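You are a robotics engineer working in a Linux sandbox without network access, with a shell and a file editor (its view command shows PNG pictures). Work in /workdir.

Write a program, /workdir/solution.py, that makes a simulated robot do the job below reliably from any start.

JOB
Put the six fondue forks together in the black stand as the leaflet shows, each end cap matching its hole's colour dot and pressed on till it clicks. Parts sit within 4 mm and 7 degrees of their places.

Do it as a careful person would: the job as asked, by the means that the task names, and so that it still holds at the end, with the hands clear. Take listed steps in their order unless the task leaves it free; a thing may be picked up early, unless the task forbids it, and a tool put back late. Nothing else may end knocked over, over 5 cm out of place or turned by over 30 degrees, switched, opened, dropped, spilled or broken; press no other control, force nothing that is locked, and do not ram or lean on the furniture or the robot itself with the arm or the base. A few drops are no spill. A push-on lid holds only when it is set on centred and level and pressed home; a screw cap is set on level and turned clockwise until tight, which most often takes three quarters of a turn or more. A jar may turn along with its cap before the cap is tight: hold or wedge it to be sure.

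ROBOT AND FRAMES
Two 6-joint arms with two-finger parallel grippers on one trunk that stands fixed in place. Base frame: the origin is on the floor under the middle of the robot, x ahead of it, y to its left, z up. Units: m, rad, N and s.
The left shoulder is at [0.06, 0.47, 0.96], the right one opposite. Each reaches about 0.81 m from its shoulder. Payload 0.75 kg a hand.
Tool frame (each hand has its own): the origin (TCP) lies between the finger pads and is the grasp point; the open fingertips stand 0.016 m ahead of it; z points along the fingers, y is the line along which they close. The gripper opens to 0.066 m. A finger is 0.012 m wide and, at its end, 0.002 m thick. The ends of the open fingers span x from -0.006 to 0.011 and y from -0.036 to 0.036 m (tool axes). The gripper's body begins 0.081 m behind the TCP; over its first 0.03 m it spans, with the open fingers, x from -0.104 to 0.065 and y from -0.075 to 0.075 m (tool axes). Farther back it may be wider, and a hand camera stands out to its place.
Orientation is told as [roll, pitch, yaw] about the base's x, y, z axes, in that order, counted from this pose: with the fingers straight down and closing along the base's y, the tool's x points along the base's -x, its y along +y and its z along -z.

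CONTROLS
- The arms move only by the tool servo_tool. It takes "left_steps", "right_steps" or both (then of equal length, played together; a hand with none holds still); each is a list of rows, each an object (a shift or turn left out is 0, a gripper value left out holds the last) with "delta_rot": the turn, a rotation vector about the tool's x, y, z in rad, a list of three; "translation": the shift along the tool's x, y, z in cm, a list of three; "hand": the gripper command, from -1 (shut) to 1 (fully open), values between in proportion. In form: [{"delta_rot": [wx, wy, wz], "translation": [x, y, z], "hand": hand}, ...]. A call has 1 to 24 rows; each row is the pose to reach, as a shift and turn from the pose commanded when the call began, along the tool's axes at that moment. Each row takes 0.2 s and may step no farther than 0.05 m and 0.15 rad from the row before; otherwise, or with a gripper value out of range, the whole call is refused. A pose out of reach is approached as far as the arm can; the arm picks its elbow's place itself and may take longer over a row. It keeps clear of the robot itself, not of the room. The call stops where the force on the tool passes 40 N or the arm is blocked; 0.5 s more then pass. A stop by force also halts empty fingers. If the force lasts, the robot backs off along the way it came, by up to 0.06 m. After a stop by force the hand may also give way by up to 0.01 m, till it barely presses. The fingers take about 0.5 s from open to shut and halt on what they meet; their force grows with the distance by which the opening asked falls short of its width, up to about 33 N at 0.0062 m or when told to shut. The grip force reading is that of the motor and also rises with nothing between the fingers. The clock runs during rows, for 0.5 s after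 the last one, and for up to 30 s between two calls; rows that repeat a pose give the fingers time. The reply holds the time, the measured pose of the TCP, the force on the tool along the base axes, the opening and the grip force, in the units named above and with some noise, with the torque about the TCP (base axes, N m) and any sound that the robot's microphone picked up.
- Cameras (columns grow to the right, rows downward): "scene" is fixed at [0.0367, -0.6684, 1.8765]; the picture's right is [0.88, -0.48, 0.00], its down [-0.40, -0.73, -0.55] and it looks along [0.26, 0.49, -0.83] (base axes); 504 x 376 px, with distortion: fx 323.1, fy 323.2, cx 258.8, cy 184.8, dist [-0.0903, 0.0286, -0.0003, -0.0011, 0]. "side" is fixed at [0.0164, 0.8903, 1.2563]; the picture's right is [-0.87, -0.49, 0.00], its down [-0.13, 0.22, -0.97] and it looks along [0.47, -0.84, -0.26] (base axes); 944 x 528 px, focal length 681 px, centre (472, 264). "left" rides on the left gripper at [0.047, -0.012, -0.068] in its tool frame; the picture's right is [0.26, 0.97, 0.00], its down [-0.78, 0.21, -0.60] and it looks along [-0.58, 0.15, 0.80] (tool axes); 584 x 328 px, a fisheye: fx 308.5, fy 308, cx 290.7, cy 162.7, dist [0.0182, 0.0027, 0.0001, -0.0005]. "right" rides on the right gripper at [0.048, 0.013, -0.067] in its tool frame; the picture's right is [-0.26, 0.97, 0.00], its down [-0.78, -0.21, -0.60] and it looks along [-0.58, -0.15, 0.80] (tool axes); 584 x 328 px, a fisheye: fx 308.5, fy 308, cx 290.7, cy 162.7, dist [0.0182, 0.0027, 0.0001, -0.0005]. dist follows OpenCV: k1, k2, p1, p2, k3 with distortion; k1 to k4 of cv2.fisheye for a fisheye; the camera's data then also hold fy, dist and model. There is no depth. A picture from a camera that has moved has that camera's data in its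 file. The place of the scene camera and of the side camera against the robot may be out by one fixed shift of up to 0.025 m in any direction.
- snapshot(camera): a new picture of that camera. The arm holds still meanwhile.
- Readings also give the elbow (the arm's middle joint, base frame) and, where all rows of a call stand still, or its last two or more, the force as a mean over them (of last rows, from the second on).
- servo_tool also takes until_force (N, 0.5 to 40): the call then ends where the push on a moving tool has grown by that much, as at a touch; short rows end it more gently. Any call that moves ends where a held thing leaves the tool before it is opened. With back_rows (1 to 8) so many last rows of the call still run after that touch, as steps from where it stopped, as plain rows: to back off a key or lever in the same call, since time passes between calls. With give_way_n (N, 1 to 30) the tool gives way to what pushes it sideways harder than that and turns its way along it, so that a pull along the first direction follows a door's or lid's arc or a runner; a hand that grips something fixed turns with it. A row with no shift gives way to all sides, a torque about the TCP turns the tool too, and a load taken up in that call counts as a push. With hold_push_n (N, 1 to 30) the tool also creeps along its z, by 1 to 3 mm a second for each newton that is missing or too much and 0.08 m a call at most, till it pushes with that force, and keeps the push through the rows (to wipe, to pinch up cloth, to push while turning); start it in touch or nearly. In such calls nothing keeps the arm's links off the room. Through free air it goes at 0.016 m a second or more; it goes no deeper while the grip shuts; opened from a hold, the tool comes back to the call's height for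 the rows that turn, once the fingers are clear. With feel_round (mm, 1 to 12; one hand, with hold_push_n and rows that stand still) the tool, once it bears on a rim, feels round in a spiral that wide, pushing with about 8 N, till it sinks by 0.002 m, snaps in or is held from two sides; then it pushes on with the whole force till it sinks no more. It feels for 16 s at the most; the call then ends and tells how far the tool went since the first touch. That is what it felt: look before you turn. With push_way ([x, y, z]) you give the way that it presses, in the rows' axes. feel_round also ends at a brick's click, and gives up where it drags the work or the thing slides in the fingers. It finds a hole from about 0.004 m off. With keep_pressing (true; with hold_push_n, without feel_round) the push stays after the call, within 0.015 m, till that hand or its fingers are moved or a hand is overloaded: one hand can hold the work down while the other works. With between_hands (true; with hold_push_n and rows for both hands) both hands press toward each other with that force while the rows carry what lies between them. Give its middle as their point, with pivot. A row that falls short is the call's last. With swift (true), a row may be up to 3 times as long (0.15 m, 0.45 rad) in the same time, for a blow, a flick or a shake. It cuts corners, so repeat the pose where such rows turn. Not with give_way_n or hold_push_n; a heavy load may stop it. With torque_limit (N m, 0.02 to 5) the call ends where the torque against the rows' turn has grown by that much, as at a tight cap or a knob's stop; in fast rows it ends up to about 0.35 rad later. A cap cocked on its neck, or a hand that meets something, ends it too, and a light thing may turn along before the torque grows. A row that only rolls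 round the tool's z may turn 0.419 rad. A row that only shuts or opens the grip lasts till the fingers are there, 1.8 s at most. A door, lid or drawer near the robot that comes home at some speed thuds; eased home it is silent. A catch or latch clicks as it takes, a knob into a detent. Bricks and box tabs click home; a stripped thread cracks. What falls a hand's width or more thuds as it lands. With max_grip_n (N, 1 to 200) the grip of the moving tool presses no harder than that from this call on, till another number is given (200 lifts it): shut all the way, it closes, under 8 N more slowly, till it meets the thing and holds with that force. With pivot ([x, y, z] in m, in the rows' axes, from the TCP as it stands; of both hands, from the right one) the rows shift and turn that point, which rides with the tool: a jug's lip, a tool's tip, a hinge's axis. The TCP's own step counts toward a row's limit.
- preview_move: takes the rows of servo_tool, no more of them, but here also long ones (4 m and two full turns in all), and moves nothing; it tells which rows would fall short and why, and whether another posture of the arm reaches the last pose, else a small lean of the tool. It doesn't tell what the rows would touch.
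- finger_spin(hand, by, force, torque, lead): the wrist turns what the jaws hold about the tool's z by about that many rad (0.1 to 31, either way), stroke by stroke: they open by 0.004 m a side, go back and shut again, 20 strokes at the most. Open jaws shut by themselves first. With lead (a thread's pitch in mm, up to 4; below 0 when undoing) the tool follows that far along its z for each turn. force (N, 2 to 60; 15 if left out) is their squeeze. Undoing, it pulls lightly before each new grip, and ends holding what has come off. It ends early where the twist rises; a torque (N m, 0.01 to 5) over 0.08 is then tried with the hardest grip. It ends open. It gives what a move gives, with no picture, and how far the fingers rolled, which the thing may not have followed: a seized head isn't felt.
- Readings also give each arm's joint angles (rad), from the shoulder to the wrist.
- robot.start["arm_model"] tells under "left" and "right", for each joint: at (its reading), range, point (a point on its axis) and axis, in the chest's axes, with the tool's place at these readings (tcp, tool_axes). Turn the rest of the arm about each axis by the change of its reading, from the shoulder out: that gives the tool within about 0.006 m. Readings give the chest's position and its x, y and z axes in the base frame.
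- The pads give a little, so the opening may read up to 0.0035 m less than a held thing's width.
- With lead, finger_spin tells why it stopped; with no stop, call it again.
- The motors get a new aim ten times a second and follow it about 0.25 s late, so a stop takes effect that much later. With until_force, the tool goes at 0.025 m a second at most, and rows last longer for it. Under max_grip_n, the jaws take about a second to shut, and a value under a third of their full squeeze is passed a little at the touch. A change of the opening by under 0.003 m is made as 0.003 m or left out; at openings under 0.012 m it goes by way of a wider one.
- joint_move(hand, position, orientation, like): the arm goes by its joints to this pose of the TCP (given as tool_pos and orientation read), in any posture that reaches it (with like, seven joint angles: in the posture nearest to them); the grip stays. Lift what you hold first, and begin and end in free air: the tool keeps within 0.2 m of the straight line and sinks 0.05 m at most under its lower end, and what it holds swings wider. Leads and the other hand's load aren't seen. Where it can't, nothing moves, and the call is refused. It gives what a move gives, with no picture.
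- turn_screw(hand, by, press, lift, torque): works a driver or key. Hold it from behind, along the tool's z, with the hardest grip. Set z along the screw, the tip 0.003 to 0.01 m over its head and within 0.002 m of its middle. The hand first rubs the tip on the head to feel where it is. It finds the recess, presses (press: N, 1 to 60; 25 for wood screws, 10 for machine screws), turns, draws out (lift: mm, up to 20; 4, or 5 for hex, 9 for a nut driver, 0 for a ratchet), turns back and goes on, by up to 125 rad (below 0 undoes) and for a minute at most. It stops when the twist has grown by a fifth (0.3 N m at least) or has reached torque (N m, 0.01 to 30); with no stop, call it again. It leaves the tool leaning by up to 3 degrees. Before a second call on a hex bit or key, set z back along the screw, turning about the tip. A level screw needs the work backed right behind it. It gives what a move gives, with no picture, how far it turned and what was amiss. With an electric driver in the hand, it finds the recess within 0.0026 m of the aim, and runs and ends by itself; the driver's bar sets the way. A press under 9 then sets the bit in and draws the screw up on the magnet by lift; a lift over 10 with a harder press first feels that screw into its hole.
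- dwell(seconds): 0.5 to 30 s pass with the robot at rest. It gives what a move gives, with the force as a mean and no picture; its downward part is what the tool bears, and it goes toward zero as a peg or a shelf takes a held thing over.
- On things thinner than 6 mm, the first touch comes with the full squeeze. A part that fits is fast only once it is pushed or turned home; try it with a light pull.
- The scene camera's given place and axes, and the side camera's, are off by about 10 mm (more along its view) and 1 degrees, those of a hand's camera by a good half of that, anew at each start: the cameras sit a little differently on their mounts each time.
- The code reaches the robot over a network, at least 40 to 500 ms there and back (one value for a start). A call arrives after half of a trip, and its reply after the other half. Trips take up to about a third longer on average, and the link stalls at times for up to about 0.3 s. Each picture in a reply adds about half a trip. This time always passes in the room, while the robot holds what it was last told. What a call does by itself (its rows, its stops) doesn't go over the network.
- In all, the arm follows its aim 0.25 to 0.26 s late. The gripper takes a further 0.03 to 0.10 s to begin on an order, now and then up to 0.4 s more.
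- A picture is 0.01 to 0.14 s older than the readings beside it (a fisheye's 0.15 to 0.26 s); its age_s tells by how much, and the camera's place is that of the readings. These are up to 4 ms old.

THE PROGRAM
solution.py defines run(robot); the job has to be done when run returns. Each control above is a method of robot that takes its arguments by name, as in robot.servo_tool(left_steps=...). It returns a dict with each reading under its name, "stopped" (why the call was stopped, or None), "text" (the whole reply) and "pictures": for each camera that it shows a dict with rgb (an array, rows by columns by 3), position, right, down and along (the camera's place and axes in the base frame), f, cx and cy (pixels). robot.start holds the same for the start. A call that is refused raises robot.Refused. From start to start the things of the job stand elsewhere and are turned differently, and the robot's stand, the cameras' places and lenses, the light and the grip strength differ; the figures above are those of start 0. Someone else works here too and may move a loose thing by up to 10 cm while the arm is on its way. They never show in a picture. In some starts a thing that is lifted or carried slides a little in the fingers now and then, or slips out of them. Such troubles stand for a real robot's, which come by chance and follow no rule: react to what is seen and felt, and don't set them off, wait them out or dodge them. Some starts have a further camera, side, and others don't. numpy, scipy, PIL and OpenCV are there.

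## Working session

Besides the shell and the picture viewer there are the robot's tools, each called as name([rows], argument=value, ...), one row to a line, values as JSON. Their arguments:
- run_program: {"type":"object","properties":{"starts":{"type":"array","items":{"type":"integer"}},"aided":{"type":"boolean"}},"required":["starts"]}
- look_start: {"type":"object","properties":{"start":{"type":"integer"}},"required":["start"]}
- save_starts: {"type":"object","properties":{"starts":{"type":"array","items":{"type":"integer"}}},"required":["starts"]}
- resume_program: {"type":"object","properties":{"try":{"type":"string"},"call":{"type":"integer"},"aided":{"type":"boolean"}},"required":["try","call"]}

Start 0 reads:
time_s: 0.0
left_tool_pos: [0.2695, 0.1082, 1.164]
left_orientation: [0.019, 0.011, -0.002]
left_wrist_force: [0.7, -0.8, 0.0]
left_torque: [0.01, 0.04, -0.02]
left_gripper_width: 0.0659
left_gripper_force: 0.1
left_joint angles: [1.045, 0.346, 0.0, 0.735, 0.0, 2.084, 1.042]
left_elbow: [0.1391, 0.3339, 1.222]
right_tool_pos: [0.2509, -0.6581, 1.1608]
right_orientation: [0.012, 0.012, 0.0]
right_wrist_force: [-1.2, 0.9, 1.1]
right_torque: [-0.02, -0.01, 0.0]
right_gripper_width: 0.0659
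right_gripper_force: 0.1
right_joint angles: [-0.778, -0.237, 0.0, 1.487, 0.0, 1.911, -0.778]
right_elbow: [0.0511, -0.4611, 1.2661]
chest position: [0.0, -0.0001, 0.9598]
chest axes: [[1.0, 0.0, 0.0], [0.0, 1.0, 0.0], [0.0, 0.0, 1.0]]
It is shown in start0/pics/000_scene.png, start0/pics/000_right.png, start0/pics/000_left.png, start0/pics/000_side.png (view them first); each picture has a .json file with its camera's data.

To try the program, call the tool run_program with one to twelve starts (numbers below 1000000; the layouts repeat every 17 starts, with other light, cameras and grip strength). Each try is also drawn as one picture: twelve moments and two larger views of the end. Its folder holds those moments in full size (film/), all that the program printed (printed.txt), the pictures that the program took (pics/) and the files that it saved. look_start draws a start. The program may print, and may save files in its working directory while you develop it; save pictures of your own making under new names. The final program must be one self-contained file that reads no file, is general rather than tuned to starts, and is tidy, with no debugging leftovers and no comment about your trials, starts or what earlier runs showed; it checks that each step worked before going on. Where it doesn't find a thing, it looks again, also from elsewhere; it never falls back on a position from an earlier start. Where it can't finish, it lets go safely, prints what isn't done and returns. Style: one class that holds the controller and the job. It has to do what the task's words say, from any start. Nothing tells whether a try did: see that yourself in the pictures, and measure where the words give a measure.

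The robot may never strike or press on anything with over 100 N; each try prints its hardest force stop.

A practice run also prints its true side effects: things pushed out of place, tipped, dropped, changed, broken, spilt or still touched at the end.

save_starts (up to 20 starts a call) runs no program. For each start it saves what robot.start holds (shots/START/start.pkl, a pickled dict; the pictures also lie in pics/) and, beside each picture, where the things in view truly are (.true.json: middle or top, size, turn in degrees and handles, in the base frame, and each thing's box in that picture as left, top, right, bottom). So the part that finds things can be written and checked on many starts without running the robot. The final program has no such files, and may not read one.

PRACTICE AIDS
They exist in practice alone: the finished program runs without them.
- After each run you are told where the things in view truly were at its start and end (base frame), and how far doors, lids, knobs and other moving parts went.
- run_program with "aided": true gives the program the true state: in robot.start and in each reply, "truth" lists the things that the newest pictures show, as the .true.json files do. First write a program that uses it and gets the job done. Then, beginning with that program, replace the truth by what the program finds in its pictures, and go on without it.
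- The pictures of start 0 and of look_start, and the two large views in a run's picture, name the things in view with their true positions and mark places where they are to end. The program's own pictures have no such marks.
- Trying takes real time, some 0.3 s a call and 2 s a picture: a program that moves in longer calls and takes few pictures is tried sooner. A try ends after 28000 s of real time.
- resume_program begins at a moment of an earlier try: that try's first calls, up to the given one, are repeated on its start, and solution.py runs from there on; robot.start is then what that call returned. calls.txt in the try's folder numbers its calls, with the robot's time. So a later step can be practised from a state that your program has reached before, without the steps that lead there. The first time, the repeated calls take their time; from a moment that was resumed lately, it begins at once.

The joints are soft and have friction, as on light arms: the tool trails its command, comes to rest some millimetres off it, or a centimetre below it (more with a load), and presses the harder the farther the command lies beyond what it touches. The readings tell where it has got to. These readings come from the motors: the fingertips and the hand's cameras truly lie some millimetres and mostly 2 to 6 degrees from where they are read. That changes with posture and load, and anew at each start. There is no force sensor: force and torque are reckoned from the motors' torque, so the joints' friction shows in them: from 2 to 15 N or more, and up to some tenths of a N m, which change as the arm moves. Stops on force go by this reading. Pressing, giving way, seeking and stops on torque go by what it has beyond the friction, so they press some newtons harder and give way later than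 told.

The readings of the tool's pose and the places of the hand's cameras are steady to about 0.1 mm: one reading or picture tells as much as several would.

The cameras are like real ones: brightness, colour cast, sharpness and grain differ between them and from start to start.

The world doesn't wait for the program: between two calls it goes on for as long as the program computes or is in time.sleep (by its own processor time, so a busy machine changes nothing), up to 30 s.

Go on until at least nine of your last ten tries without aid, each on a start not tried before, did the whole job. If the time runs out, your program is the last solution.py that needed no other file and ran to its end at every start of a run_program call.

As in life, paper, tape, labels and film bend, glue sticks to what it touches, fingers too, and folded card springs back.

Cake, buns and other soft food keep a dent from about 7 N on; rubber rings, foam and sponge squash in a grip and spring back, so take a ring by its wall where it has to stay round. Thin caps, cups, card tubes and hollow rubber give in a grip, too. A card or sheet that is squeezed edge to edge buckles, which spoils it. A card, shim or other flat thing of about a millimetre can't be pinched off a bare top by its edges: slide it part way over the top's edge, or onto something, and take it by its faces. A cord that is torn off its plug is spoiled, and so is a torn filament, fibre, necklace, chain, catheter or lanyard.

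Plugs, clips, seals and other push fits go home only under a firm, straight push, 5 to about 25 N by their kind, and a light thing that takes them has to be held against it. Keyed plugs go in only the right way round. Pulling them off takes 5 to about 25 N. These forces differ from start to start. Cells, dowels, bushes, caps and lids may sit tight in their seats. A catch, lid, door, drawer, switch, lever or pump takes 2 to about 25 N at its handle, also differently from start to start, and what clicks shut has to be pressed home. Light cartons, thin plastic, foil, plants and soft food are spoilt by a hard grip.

```bash
cd /workdir; ls -laR . | head -60; nproc; free -g; python3 -c "import numpy, scipy, cv2, PIL; print(numpy.__version__, scipy.__version__, cv2.__version__, PIL.__version__)"; python3 --version
```

```text
.:
total 16
drwxr-xr-x  4 agent agent 4096 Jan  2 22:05 .
drwxr-xr-x 22 root  root  4096 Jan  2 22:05 ..
drwxr-xr-x  2 agent agent 4096 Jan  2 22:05 pics
drwxr-xr-x  3 agent agent 4096 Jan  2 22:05 start0

./pics:
total 8
drwxr-xr-x 2 agent agent 4096 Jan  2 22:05 .
drwxr-xr-x 4 agent agent 4096 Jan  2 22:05 ..

./start0:
total 12
drwxr-xr-x 3 agent agent 4096 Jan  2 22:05 .
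drwxr-xr-x 4 agent agent 4096 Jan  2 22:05 ..
drwxr-xr-x 2 agent agent 4096 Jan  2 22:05 pics

./start0/pics:
total 1576
drwxr-xr-x 2 agent agent   4096 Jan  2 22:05 .
drwxr-xr-x 3 agent agent   4096 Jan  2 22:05 ..
-rw-r--r-- 1 agent agent    273 Jan  1  1970 000_left.json
-rw-r--r-- 1 agent agent 262161 Jan  1  1970 000_left.png
-rw-r--r-- 1 agent agent    275 Jan  1  1970 000_right.json
-rw-r--r-- 1 agent agent 210740 Jan  1  1970 000_right.png
-rw-r--r-- 1 agent agent    277 Jan  1  1970 000_scene.json
-rw-r--r-- 1 agent agent 313332 Jan  1  1970 000_scene.png
-rw-r--r-- 1 agent agent    198 Jan  1  1970 000_side.json
-rw-r--r-- 1 agent agent 790682 Jan  1  1970 000_side.png
2
               total        used        free      shared  buff/cache   available
Mem:               3           0           3           0           0           3
Swap:              0           0           0
2.3.5 1.16.1 4.12.0 12.3.0
Python 3.13.15
```

View /workdir/start0/pics/000_scene.png

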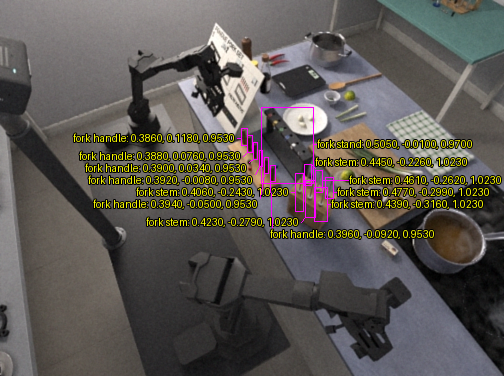

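View /workdir/start0/pics/000_right.png

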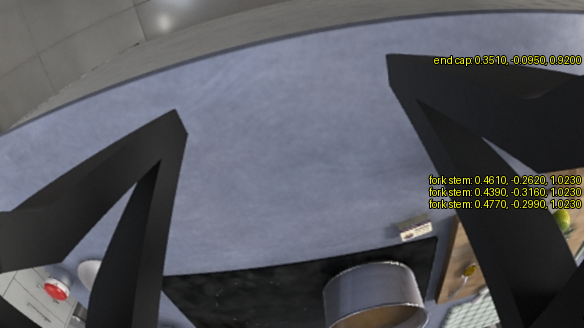

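View /workdir/start0/pics/000_left.png

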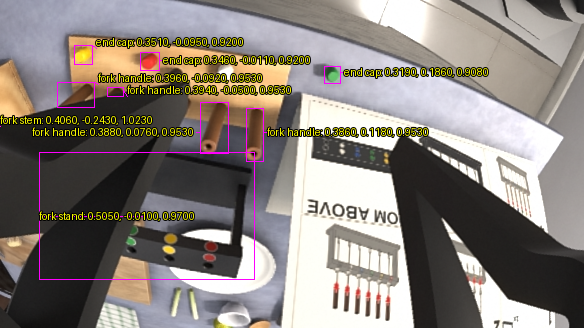

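View /workdir/start0/pics/000_side.png

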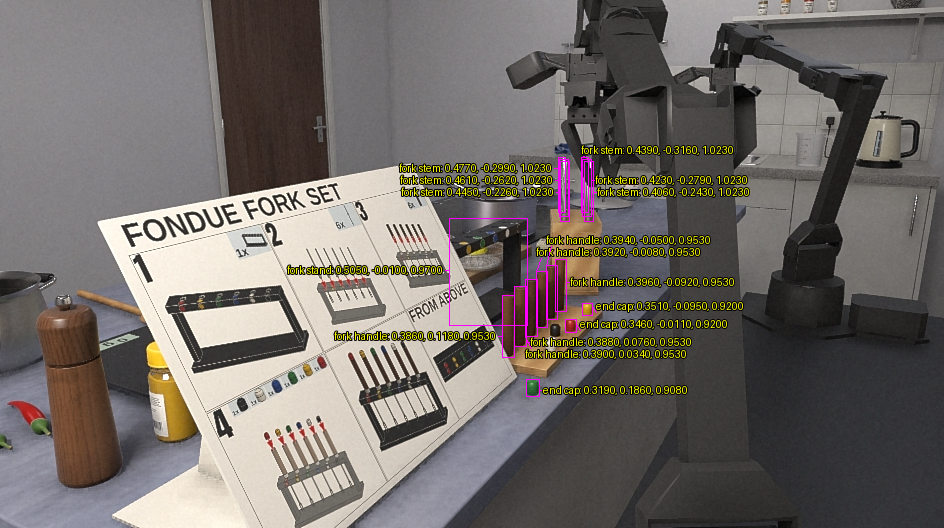

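save_starts(starts=[0,1,2,3,4,5,6,7,8,9,10,11,12,13,14,15,16])

```text
shots/0: start.pkl, pics/000_scene.true.json, pics/000_right.true.json, pics/000_left.true.json, pics/000_side.true.json
shots/1: start.pkl, pics/000_scene.true.json, pics/000_right.true.json, pics/000_left.true.json, pics/000_side.true.json
shots/2: start.pkl, pics/000_scene.true.json, pics/000_right.true.json, pics/000_left.true.json, pics/000_side.true.json
shots/3: start.pkl, pics/000_scene.true.json, pics/000_right.true.json, pics/000_left.true.json, pics/000_side.true.json
shots/4: start.pkl, pics/000_scene.true.json, pics/000_right.true.json, pics/000_left.true.json, pics/000_side.true.json
shots/5: start.pkl, pics/000_scene.true.json, pics/000_right.true.json, pics/000_left.true.json, pics/000_side.true.json
shots/6: start.pkl, pics/000_scene.true.json, pics/000_right.true.json, pics/000_left.true.json, pics/000_side.true.json
shots/7: start.pkl, pics/000_scene.true.json, pics/000_right.true.json, pics/000_left.true.json, pics/000_side.true.json
shots/8: start.pkl, pics/000_scene.true.json, pics/000_right.true.json, pics/000_left.true.json, pics/000_side.true.json
shots/9: start.pkl, pics/000_scene.true.json, pics/000_right.true.json, pics/000_left.true.json, pics/000_side.true.json
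shots/10: start.pkl, pics/000_scene.true.json, pics/000_right.true.json, pics/000_left.true.json, pics/000_side.true.json
shots/11: start.pkl, pics/000_scene.true.json, pics/000_right.true.json, pics/000_left.true.json, pics/000_side.true.json
shots/12: start.pkl, pics/000_scene.true.json, pics/000_right.true.json, pics/000_left.true.json, pics/000_side.true.json
shots/13: start.pkl, pics/000_scene.true.json, pics/000_right.true.json, pics/000_left.true.json, pics/000_side.true.json
shots/14: start.pkl, pics/000_scene.true.json, pics/000_right.true.json, pics/000_left.true.json, pics/000_side.true.json
shots/15: start.pkl, pics/000_scene.true.json, pics/000_right.true.json, pics/000_left.true.json, pics/000_side.true.json
shots/16: start.pkl, pics/000_scene.true.json, pics/000_right.true.json, pics/000_left.true.json, pics/000_side.true.json
```

```bash
cd /workdir; cat start0/pics/*.json; ls -R shots | head -40
```

```text
{"position": [0.2233, 0.0937, 1.2319], "right": [-0.2537, 0.9671, 0.0206], "down": [0.782, 0.1926, 0.5929], "along": [0.5693, 0.1665, -0.8051], "f": 308.5, "cx": 290.7, "cy": 162.7, "fy": 308.0, "dist": [0.0182, 0.0027, 0.0001, -0.0005], "model": "fisheye", "age_s": 0.239}{"position": [0.2043, -0.6461, 1.2295], "right": [0.2569, 0.9665, 0.0092], "down": [0.7826, -0.2136, 0.5848], "along": [0.5671, -0.143, -0.8111], "f": 308.5, "cx": 290.7, "cy": 162.7, "fy": 308.0, "dist": [0.0182, 0.0027, 0.0001, -0.0005], "model": "fisheye", "age_s": 0.231}{"position": [0.0367, -0.6684, 1.8765], "right": [0.8797, -0.4755, 0.0], "down": [-0.3956, -0.7319, -0.5548], "along": [0.2638, 0.488, -0.832], "f": 323.1, "cx": 258.8, "cy": 184.8, "fy": 323.2, "dist": [-0.0903, 0.0286, -0.0003, -0.0011, 0], "model": "radial", "age_s": 0.055}{"position": [0.0164, 0.8903, 1.2563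], "right": [-0.8712, -0.491, 0.0], "down": [-0.1258, 0.2232, -0.9666], "along": [0.4746, -0.8421, -0.2562], "f": 681.0, "cx": 472.0, "cy": 264.0, "age_s": 0.078}shots:
0
1
10
11
12
13
14
15
16
2
3
4
5
6
7
8
9

shots/0:
pics
start.pkl

shots/0/pics:
000_left.json
000_left.png
000_left.true.json
000_right.json
000_right.png
000_right.true.json
000_scene.json
000_scene.png
000_scene.true.json
000_side.json
000_side.png
000_side.true.json

shots/1:
pics
start.pkl
```

```bash
cd /workdir; cat shots/0/pics/000_side.true.json; echo; python3 -c "
import pickle
d=pickle.load(open('shots/0/start.pkl','rb'))
for k,v in d.items():
    if k=='pictures':
        for c,p in v.items(): print(c,{a:(b if a!='rgb' else b.shape) for a,b in p.items()})
    else: print(k,v)
"
```

```text
{"time_s": 0.0, "things": [{"name": "fork stand", "centre": [0.505, -0.01, 0.97], "size": [0.28, 0.07, 0.14], "yaw": -90.0, "tilt": 0, "foot_top_z": [0.9, 1.04], "box": [449, 218, 527, 325]}, {"name": "fork stem", "centre": [0.406, -0.243, 1.023], "size": [0.015, 0.015, 0.22], "yaw": -66.0, "tilt": 0, "foot_top_z": [0.913, 1.133], "box": [584, 161, 593, 221]}, {"name": "fork handle", "centre": [0.386, 0.118, 0.953], "size": [0.015, 0.015, 0.082], "yaw": -87.0, "tilt": 0, "foot_top_z": [0.912, 0.994], "box": [502, 295, 514, 357]}, {"name": "fork stem", "centre": [0.445, -0.226, 1.023], "size": [0.015, 0.015, 0.22], "yaw": -66.0, "tilt": 0, "foot_top_z": [0.913, 1.133], "box": [560, 161, 569, 221]}, {"name": "fork handle", "centre": [0.388, 0.076, 0.953], "size": [0.015, 0.015, 0.082], "yaw": -87.0, "tilt": 0, "foot_top_z": [0.912, 0.994], "box": [514, 286, 526, 346]}, {"name": "fork stem", "centre": [0.423, -0.279, 1.023], "size": [0.015, 0.015, 0.22], "yaw": -66.0, "tilt": 0, "foot_top_z": [0.913, 1.133],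 "box": [582, 159, 591, 216]}, {"name": "fork handle", "centre": [0.39, 0.034, 0.953], "size": [0.015, 0.015, 0.082], "yaw": -87.0, "tilt": 0, "foot_top_z": [0.912, 0.994], "box": [525, 279, 537, 336]}, {"name": "fork stem", "centre": [0.461, -0.262, 1.023], "size": [0.015, 0.015, 0.22], "yaw": -66.0, "tilt": 0, "foot_top_z": [0.913, 1.133], "box": [559, 159, 568, 216]}, {"name": "fork handle", "centre": [0.392, -0.008, 0.953], "size": [0.015, 0.015, 0.082], "yaw": -87.0, "tilt": 0, "foot_top_z": [0.912, 0.994], "box": [536, 271, 547, 327]}, {"name": "fork stem", "centre": [0.439, -0.316, 1.023], "size": [0.015, 0.015, 0.22], "yaw": -66.0, "tilt": 0, "foot_top_z": [0.913, 1.133], "box": [581, 157, 588, 212]}, {"name": "fork handle", "centre": [0.394, -0.05, 0.953], "size": [0.015, 0.015, 0.082], "yaw": -87.0, "tilt": 0, "foot_top_z": [0.912, 0.994], "box": [546, 265, 557, 319]}, {"name": "fork stem", "centre": [0.477, -0.299, 1.023], "size": [0.015, 0.015, 0.22], "yaw": -66.0, "tilt": 0, "foot_top_z": [0.913, 1.133], "box": [558, 157, 565, 212]}, {"name": "fork handle", "centre": [0.396, -0.092, 0.953], "size": [0.015, 0.015, 0.082], "yaw": -87.0, "tilt": 0, "foot_top_z": [0.912, 0.994], "box": [555, 259, 566, 311]}, {"name": "end cap", "centre": [0.346, -0.011, 0.92], "size": [0.015, 0.015, 0.016], "yaw": -87.0, "tilt": 0, "foot_top_z": [0.912, 0.928], "box": [565, 319, 576, 332]}, {"name": "end cap", "centre": [0.351, -0.095, 0.92], "size": [0.015, 0.015, 0.016], "yaw": -87.0, "tilt": 0, "foot_top_z": [0.912, 0.928], "box": [582, 303, 592, 315]}, {"name": "end cap", "centre": [0.319, 0.186, 0.908], "size": [0.015, 0.015, 0.016], "yaw": -13.0, "tilt": 0, "foot_top_z": [0.9, 0.916], "box": [526, 379, 539, 396]}]}
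stopped None
text time_s: 0.0
left_tool_pos: [0.2695, 0.1082, 1.164]
left_orientation: [0.019, 0.011, -0.002]
left_wrist_force: [0.7, -0.8, 0.0]
left_torque: [0.01, 0.04, -0.02]
left_gripper_width: 0.0659
left_gripper_force: 0.1
left_joint angles: [1.045, 0.346, 0.0, 0.735, 0.0, 2.084, 1.042]
left_elbow: [0.1391, 0.3339, 1.222]
right_tool_pos: [0.2509, -0.6581, 1.1608]
right_orientation: [0.012, 0.012, 0.0]
right_wrist_force: [-1.2, 0.9, 1.1]
right_torque: [-0.02, -0.01, 0.0]
right_gripper_width: 0.0659
right_gripper_force: 0.1
right_joint angles: [-0.778, -0.237, 0.0, 1.487, 0.0, 1.911, -0.778]
right_elbow: [0.0511, -0.4611, 1.2661]
chest position: [0.0, -0.0001, 0.9598]
chest axes: [[1.0, 0.0, 0.0], [0.0, 1.0, 0.0], [0.0, 0.0, 1.0]]
time_s 0.0
left_tool_pos [0.2695, 0.1082, 1.164]
left_orientation [0.019, 0.011, -0.002]
left_wrist_force [0.7, -0.8, 0.0]
left_torque [0.01, 0.04, -0.02]
left_gripper_width 0.0659
left_gripper_force 0.1
left_joint angles [1.045, 0.346, 0.0, 0.735, 0.0, 2.084, 1.042]
left_elbow [0.1391, 0.3339, 1.222]
right_tool_pos [0.2509, -0.6581, 1.1608]
right_orientation [0.012, 0.012, 0.0]
right_wrist_force [-1.2, 0.9, 1.1]
right_torque [-0.02, -0.01, 0.0]
right_gripper_width 0.0659
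right_gripper_force 0.1
right_joint angles [-0.778, -0.237, 0.0, 1.487, 0.0, 1.911, -0.778]
right_elbow [0.0511, -0.4611, 1.2661]
chest position [0.0, -0.0001, 0.9598]
chest axes [[1.0, 0.0, 0.0], [0.0, 1.0, 0.0], [0.0, 0.0, 1.0]]
scene {'position': array([ 0.0367, -0.6684,  1.8765]), 'right': array([ 0.8797, -0.4755,  0.    ]), 'down': array([-0.3956, -0.7319, -0.5548]), 'along': array([ 0.2638,  0.488 , -0.832 ]), 'f': 323.1, 'cx': 258.8, 'cy': 184.8, 'fy': 323.2, 'dist': array([-0.0903,  0.0286, -0.0003, -0.0011,  0.    ]), 'model': 'radial', 'age_s': 0.055, 'rgb': (376, 504, 3)}
right {'position': array([ 0.2043, -0.6461,  1.2295]), 'right': array([0.2569, 0.9665, 0.0092]), 'down': array([ 0.7826, -0.2136,  0.5848]), 'along': array([ 0.5671, -0.143 , -0.8111]), 'f': 308.5, 'cx': 290.7, 'cy': 162.7, 'fy': 308.0, 'dist': array([ 0.0182,  0.0027,  0.0001, -0.0005]), 'model': 'fisheye', 'age_s': 0.231, 'rgb': (328, 584, 3)}
left {'position': array([0.2233, 0.0937, 1.2319]), 'right': array([-0.2537,  0.9671,  0.0206]), 'down': array([0.782 , 0.1926, 0.5929]), 'along': array([ 0.5693,  0.1665, -0.8051]), 'f': 308.5, 'cx': 290.7, 'cy': 162.7, 'fy': 308.0, 'dist': array([ 0.0182,  0.0027,  0.0001, -0.0005]), 'model': 'fisheye', 'age_s': 0.239, 'rgb': (328, 584, 3)}
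side {'position': array([0.0164, 0.8903, 1.2563]), 'right': array([-0.8712, -0.491 ,  0.    ]), 'down': array([-0.1258,  0.2232, -0.9666]), 'along': array([ 0.4746, -0.8421, -0.2562]), 'f': 681.0, 'cx': 472.0, 'cy': 264.0, 'age_s': 0.078, 'rgb': (528, 944, 3)}
arm_model {'left': {'at': [1.04528, 0.34523, 0.0, 0.73513, 0.00035, 2.08322, 1.04196], 'range': [[-3.05433, 3.05433], [-1.81514, 1.22173], [0.0, 0.0], [0.03491, 3.10669], [-3.05433, 3.05433], [-1.8326, 2.19911], [-3.05433, 3.05433]], 'point': [[0.06, 0.47, -0.0481], [0.06, 0.47, 0.0], [0.06, 0.47, 0.0], [0.1391, 0.3337, 0.2621], [0.2276, 0.1811, 0.3564], [0.2718, 0.1048, 0.4035], [0.2706, 0.1068, 0.2987]], 'axis': [[0.0, 0.0, -1.0], [0.865, 0.5017, 0.0], [0.0, 0.0, 0.0], [0.865, 0.5017, 0.0], [-0.4426, 0.763, -0.4711], [0.8651, 0.5016, -0.0003], [0.0113, -0.0188, 0.9998]], 'slides': [False, False, False, False, False, False, False], 'tcp': [0.2696, 0.1085, 0.2038], 'tool_axes': [[-0.9999, 0.0026, 0.0105], [0.0028, 0.9998, 0.0188], [-0.0105, 0.0188, -0.9998]]}, 'right': {'at': [-0.77807, -0.23824, 0.0, 1.48702, 0.0, 1.91096, -0.77824], 'range': [[-3.05433, 3.05433], [-1.81514, 1.22173], [0.0, 0.0], [0.03491, 3.10669], [-3.05433, 3.05433], [-1.8326, 2.19911], [-3.05433, 3.05433]], 'point': [[0.06, -0.47, -0.048], [0.06, -0.47, 0.0], [0.06, -0.47, 0.0], [0.0508, -0.4609, 0.3056], [0.1859, -0.5941, 0.3689], [0.2535, -0.6607, 0.4005], [0.2521, -0.6593, 0.2958]], 'axis': [[0.0, 0.0, 1.0], [0.7019, 0.7123, 0.0], [0.0, 0.0, 0.0], [0.7019, 0.7123, 0.0], [0.6757, -0.6659, 0.3164], [0.7019, 0.7123, 0.0], [-0.013, 0.0128, -0.9998]], 'slides': [False, False, False, False, False, False, False], 'tcp': [0.251, -0.6581, 0.2008], 'tool_axes': [[-0.9999, 0.0006, 0.0122], [0.0007, 0.9999, 0.0128], [-0.0122, 0.0128, -0.9998]]}}
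```

```bash
cd /workdir; mkdir -p v; python3 -c "
from PIL import Image
im=Image.open('shots/0/pics/000_side.png'); im.crop((80,140,680,528)).resize((1800,1164),Image.LANCZOS).save('v/a.png')
im=Image.open('shots/0/pics/000_left.png'); im.resize((1752,984),Image.LANCZOS).rotate(180).save('v/b.png')
im=Image.open('shots/0/pics/000_scene.png'); im.crop((170,10,400,260)).resize((1150,1250),Image.LANCZOS).save('v/c.png')
"
```

```text
(no output)
```

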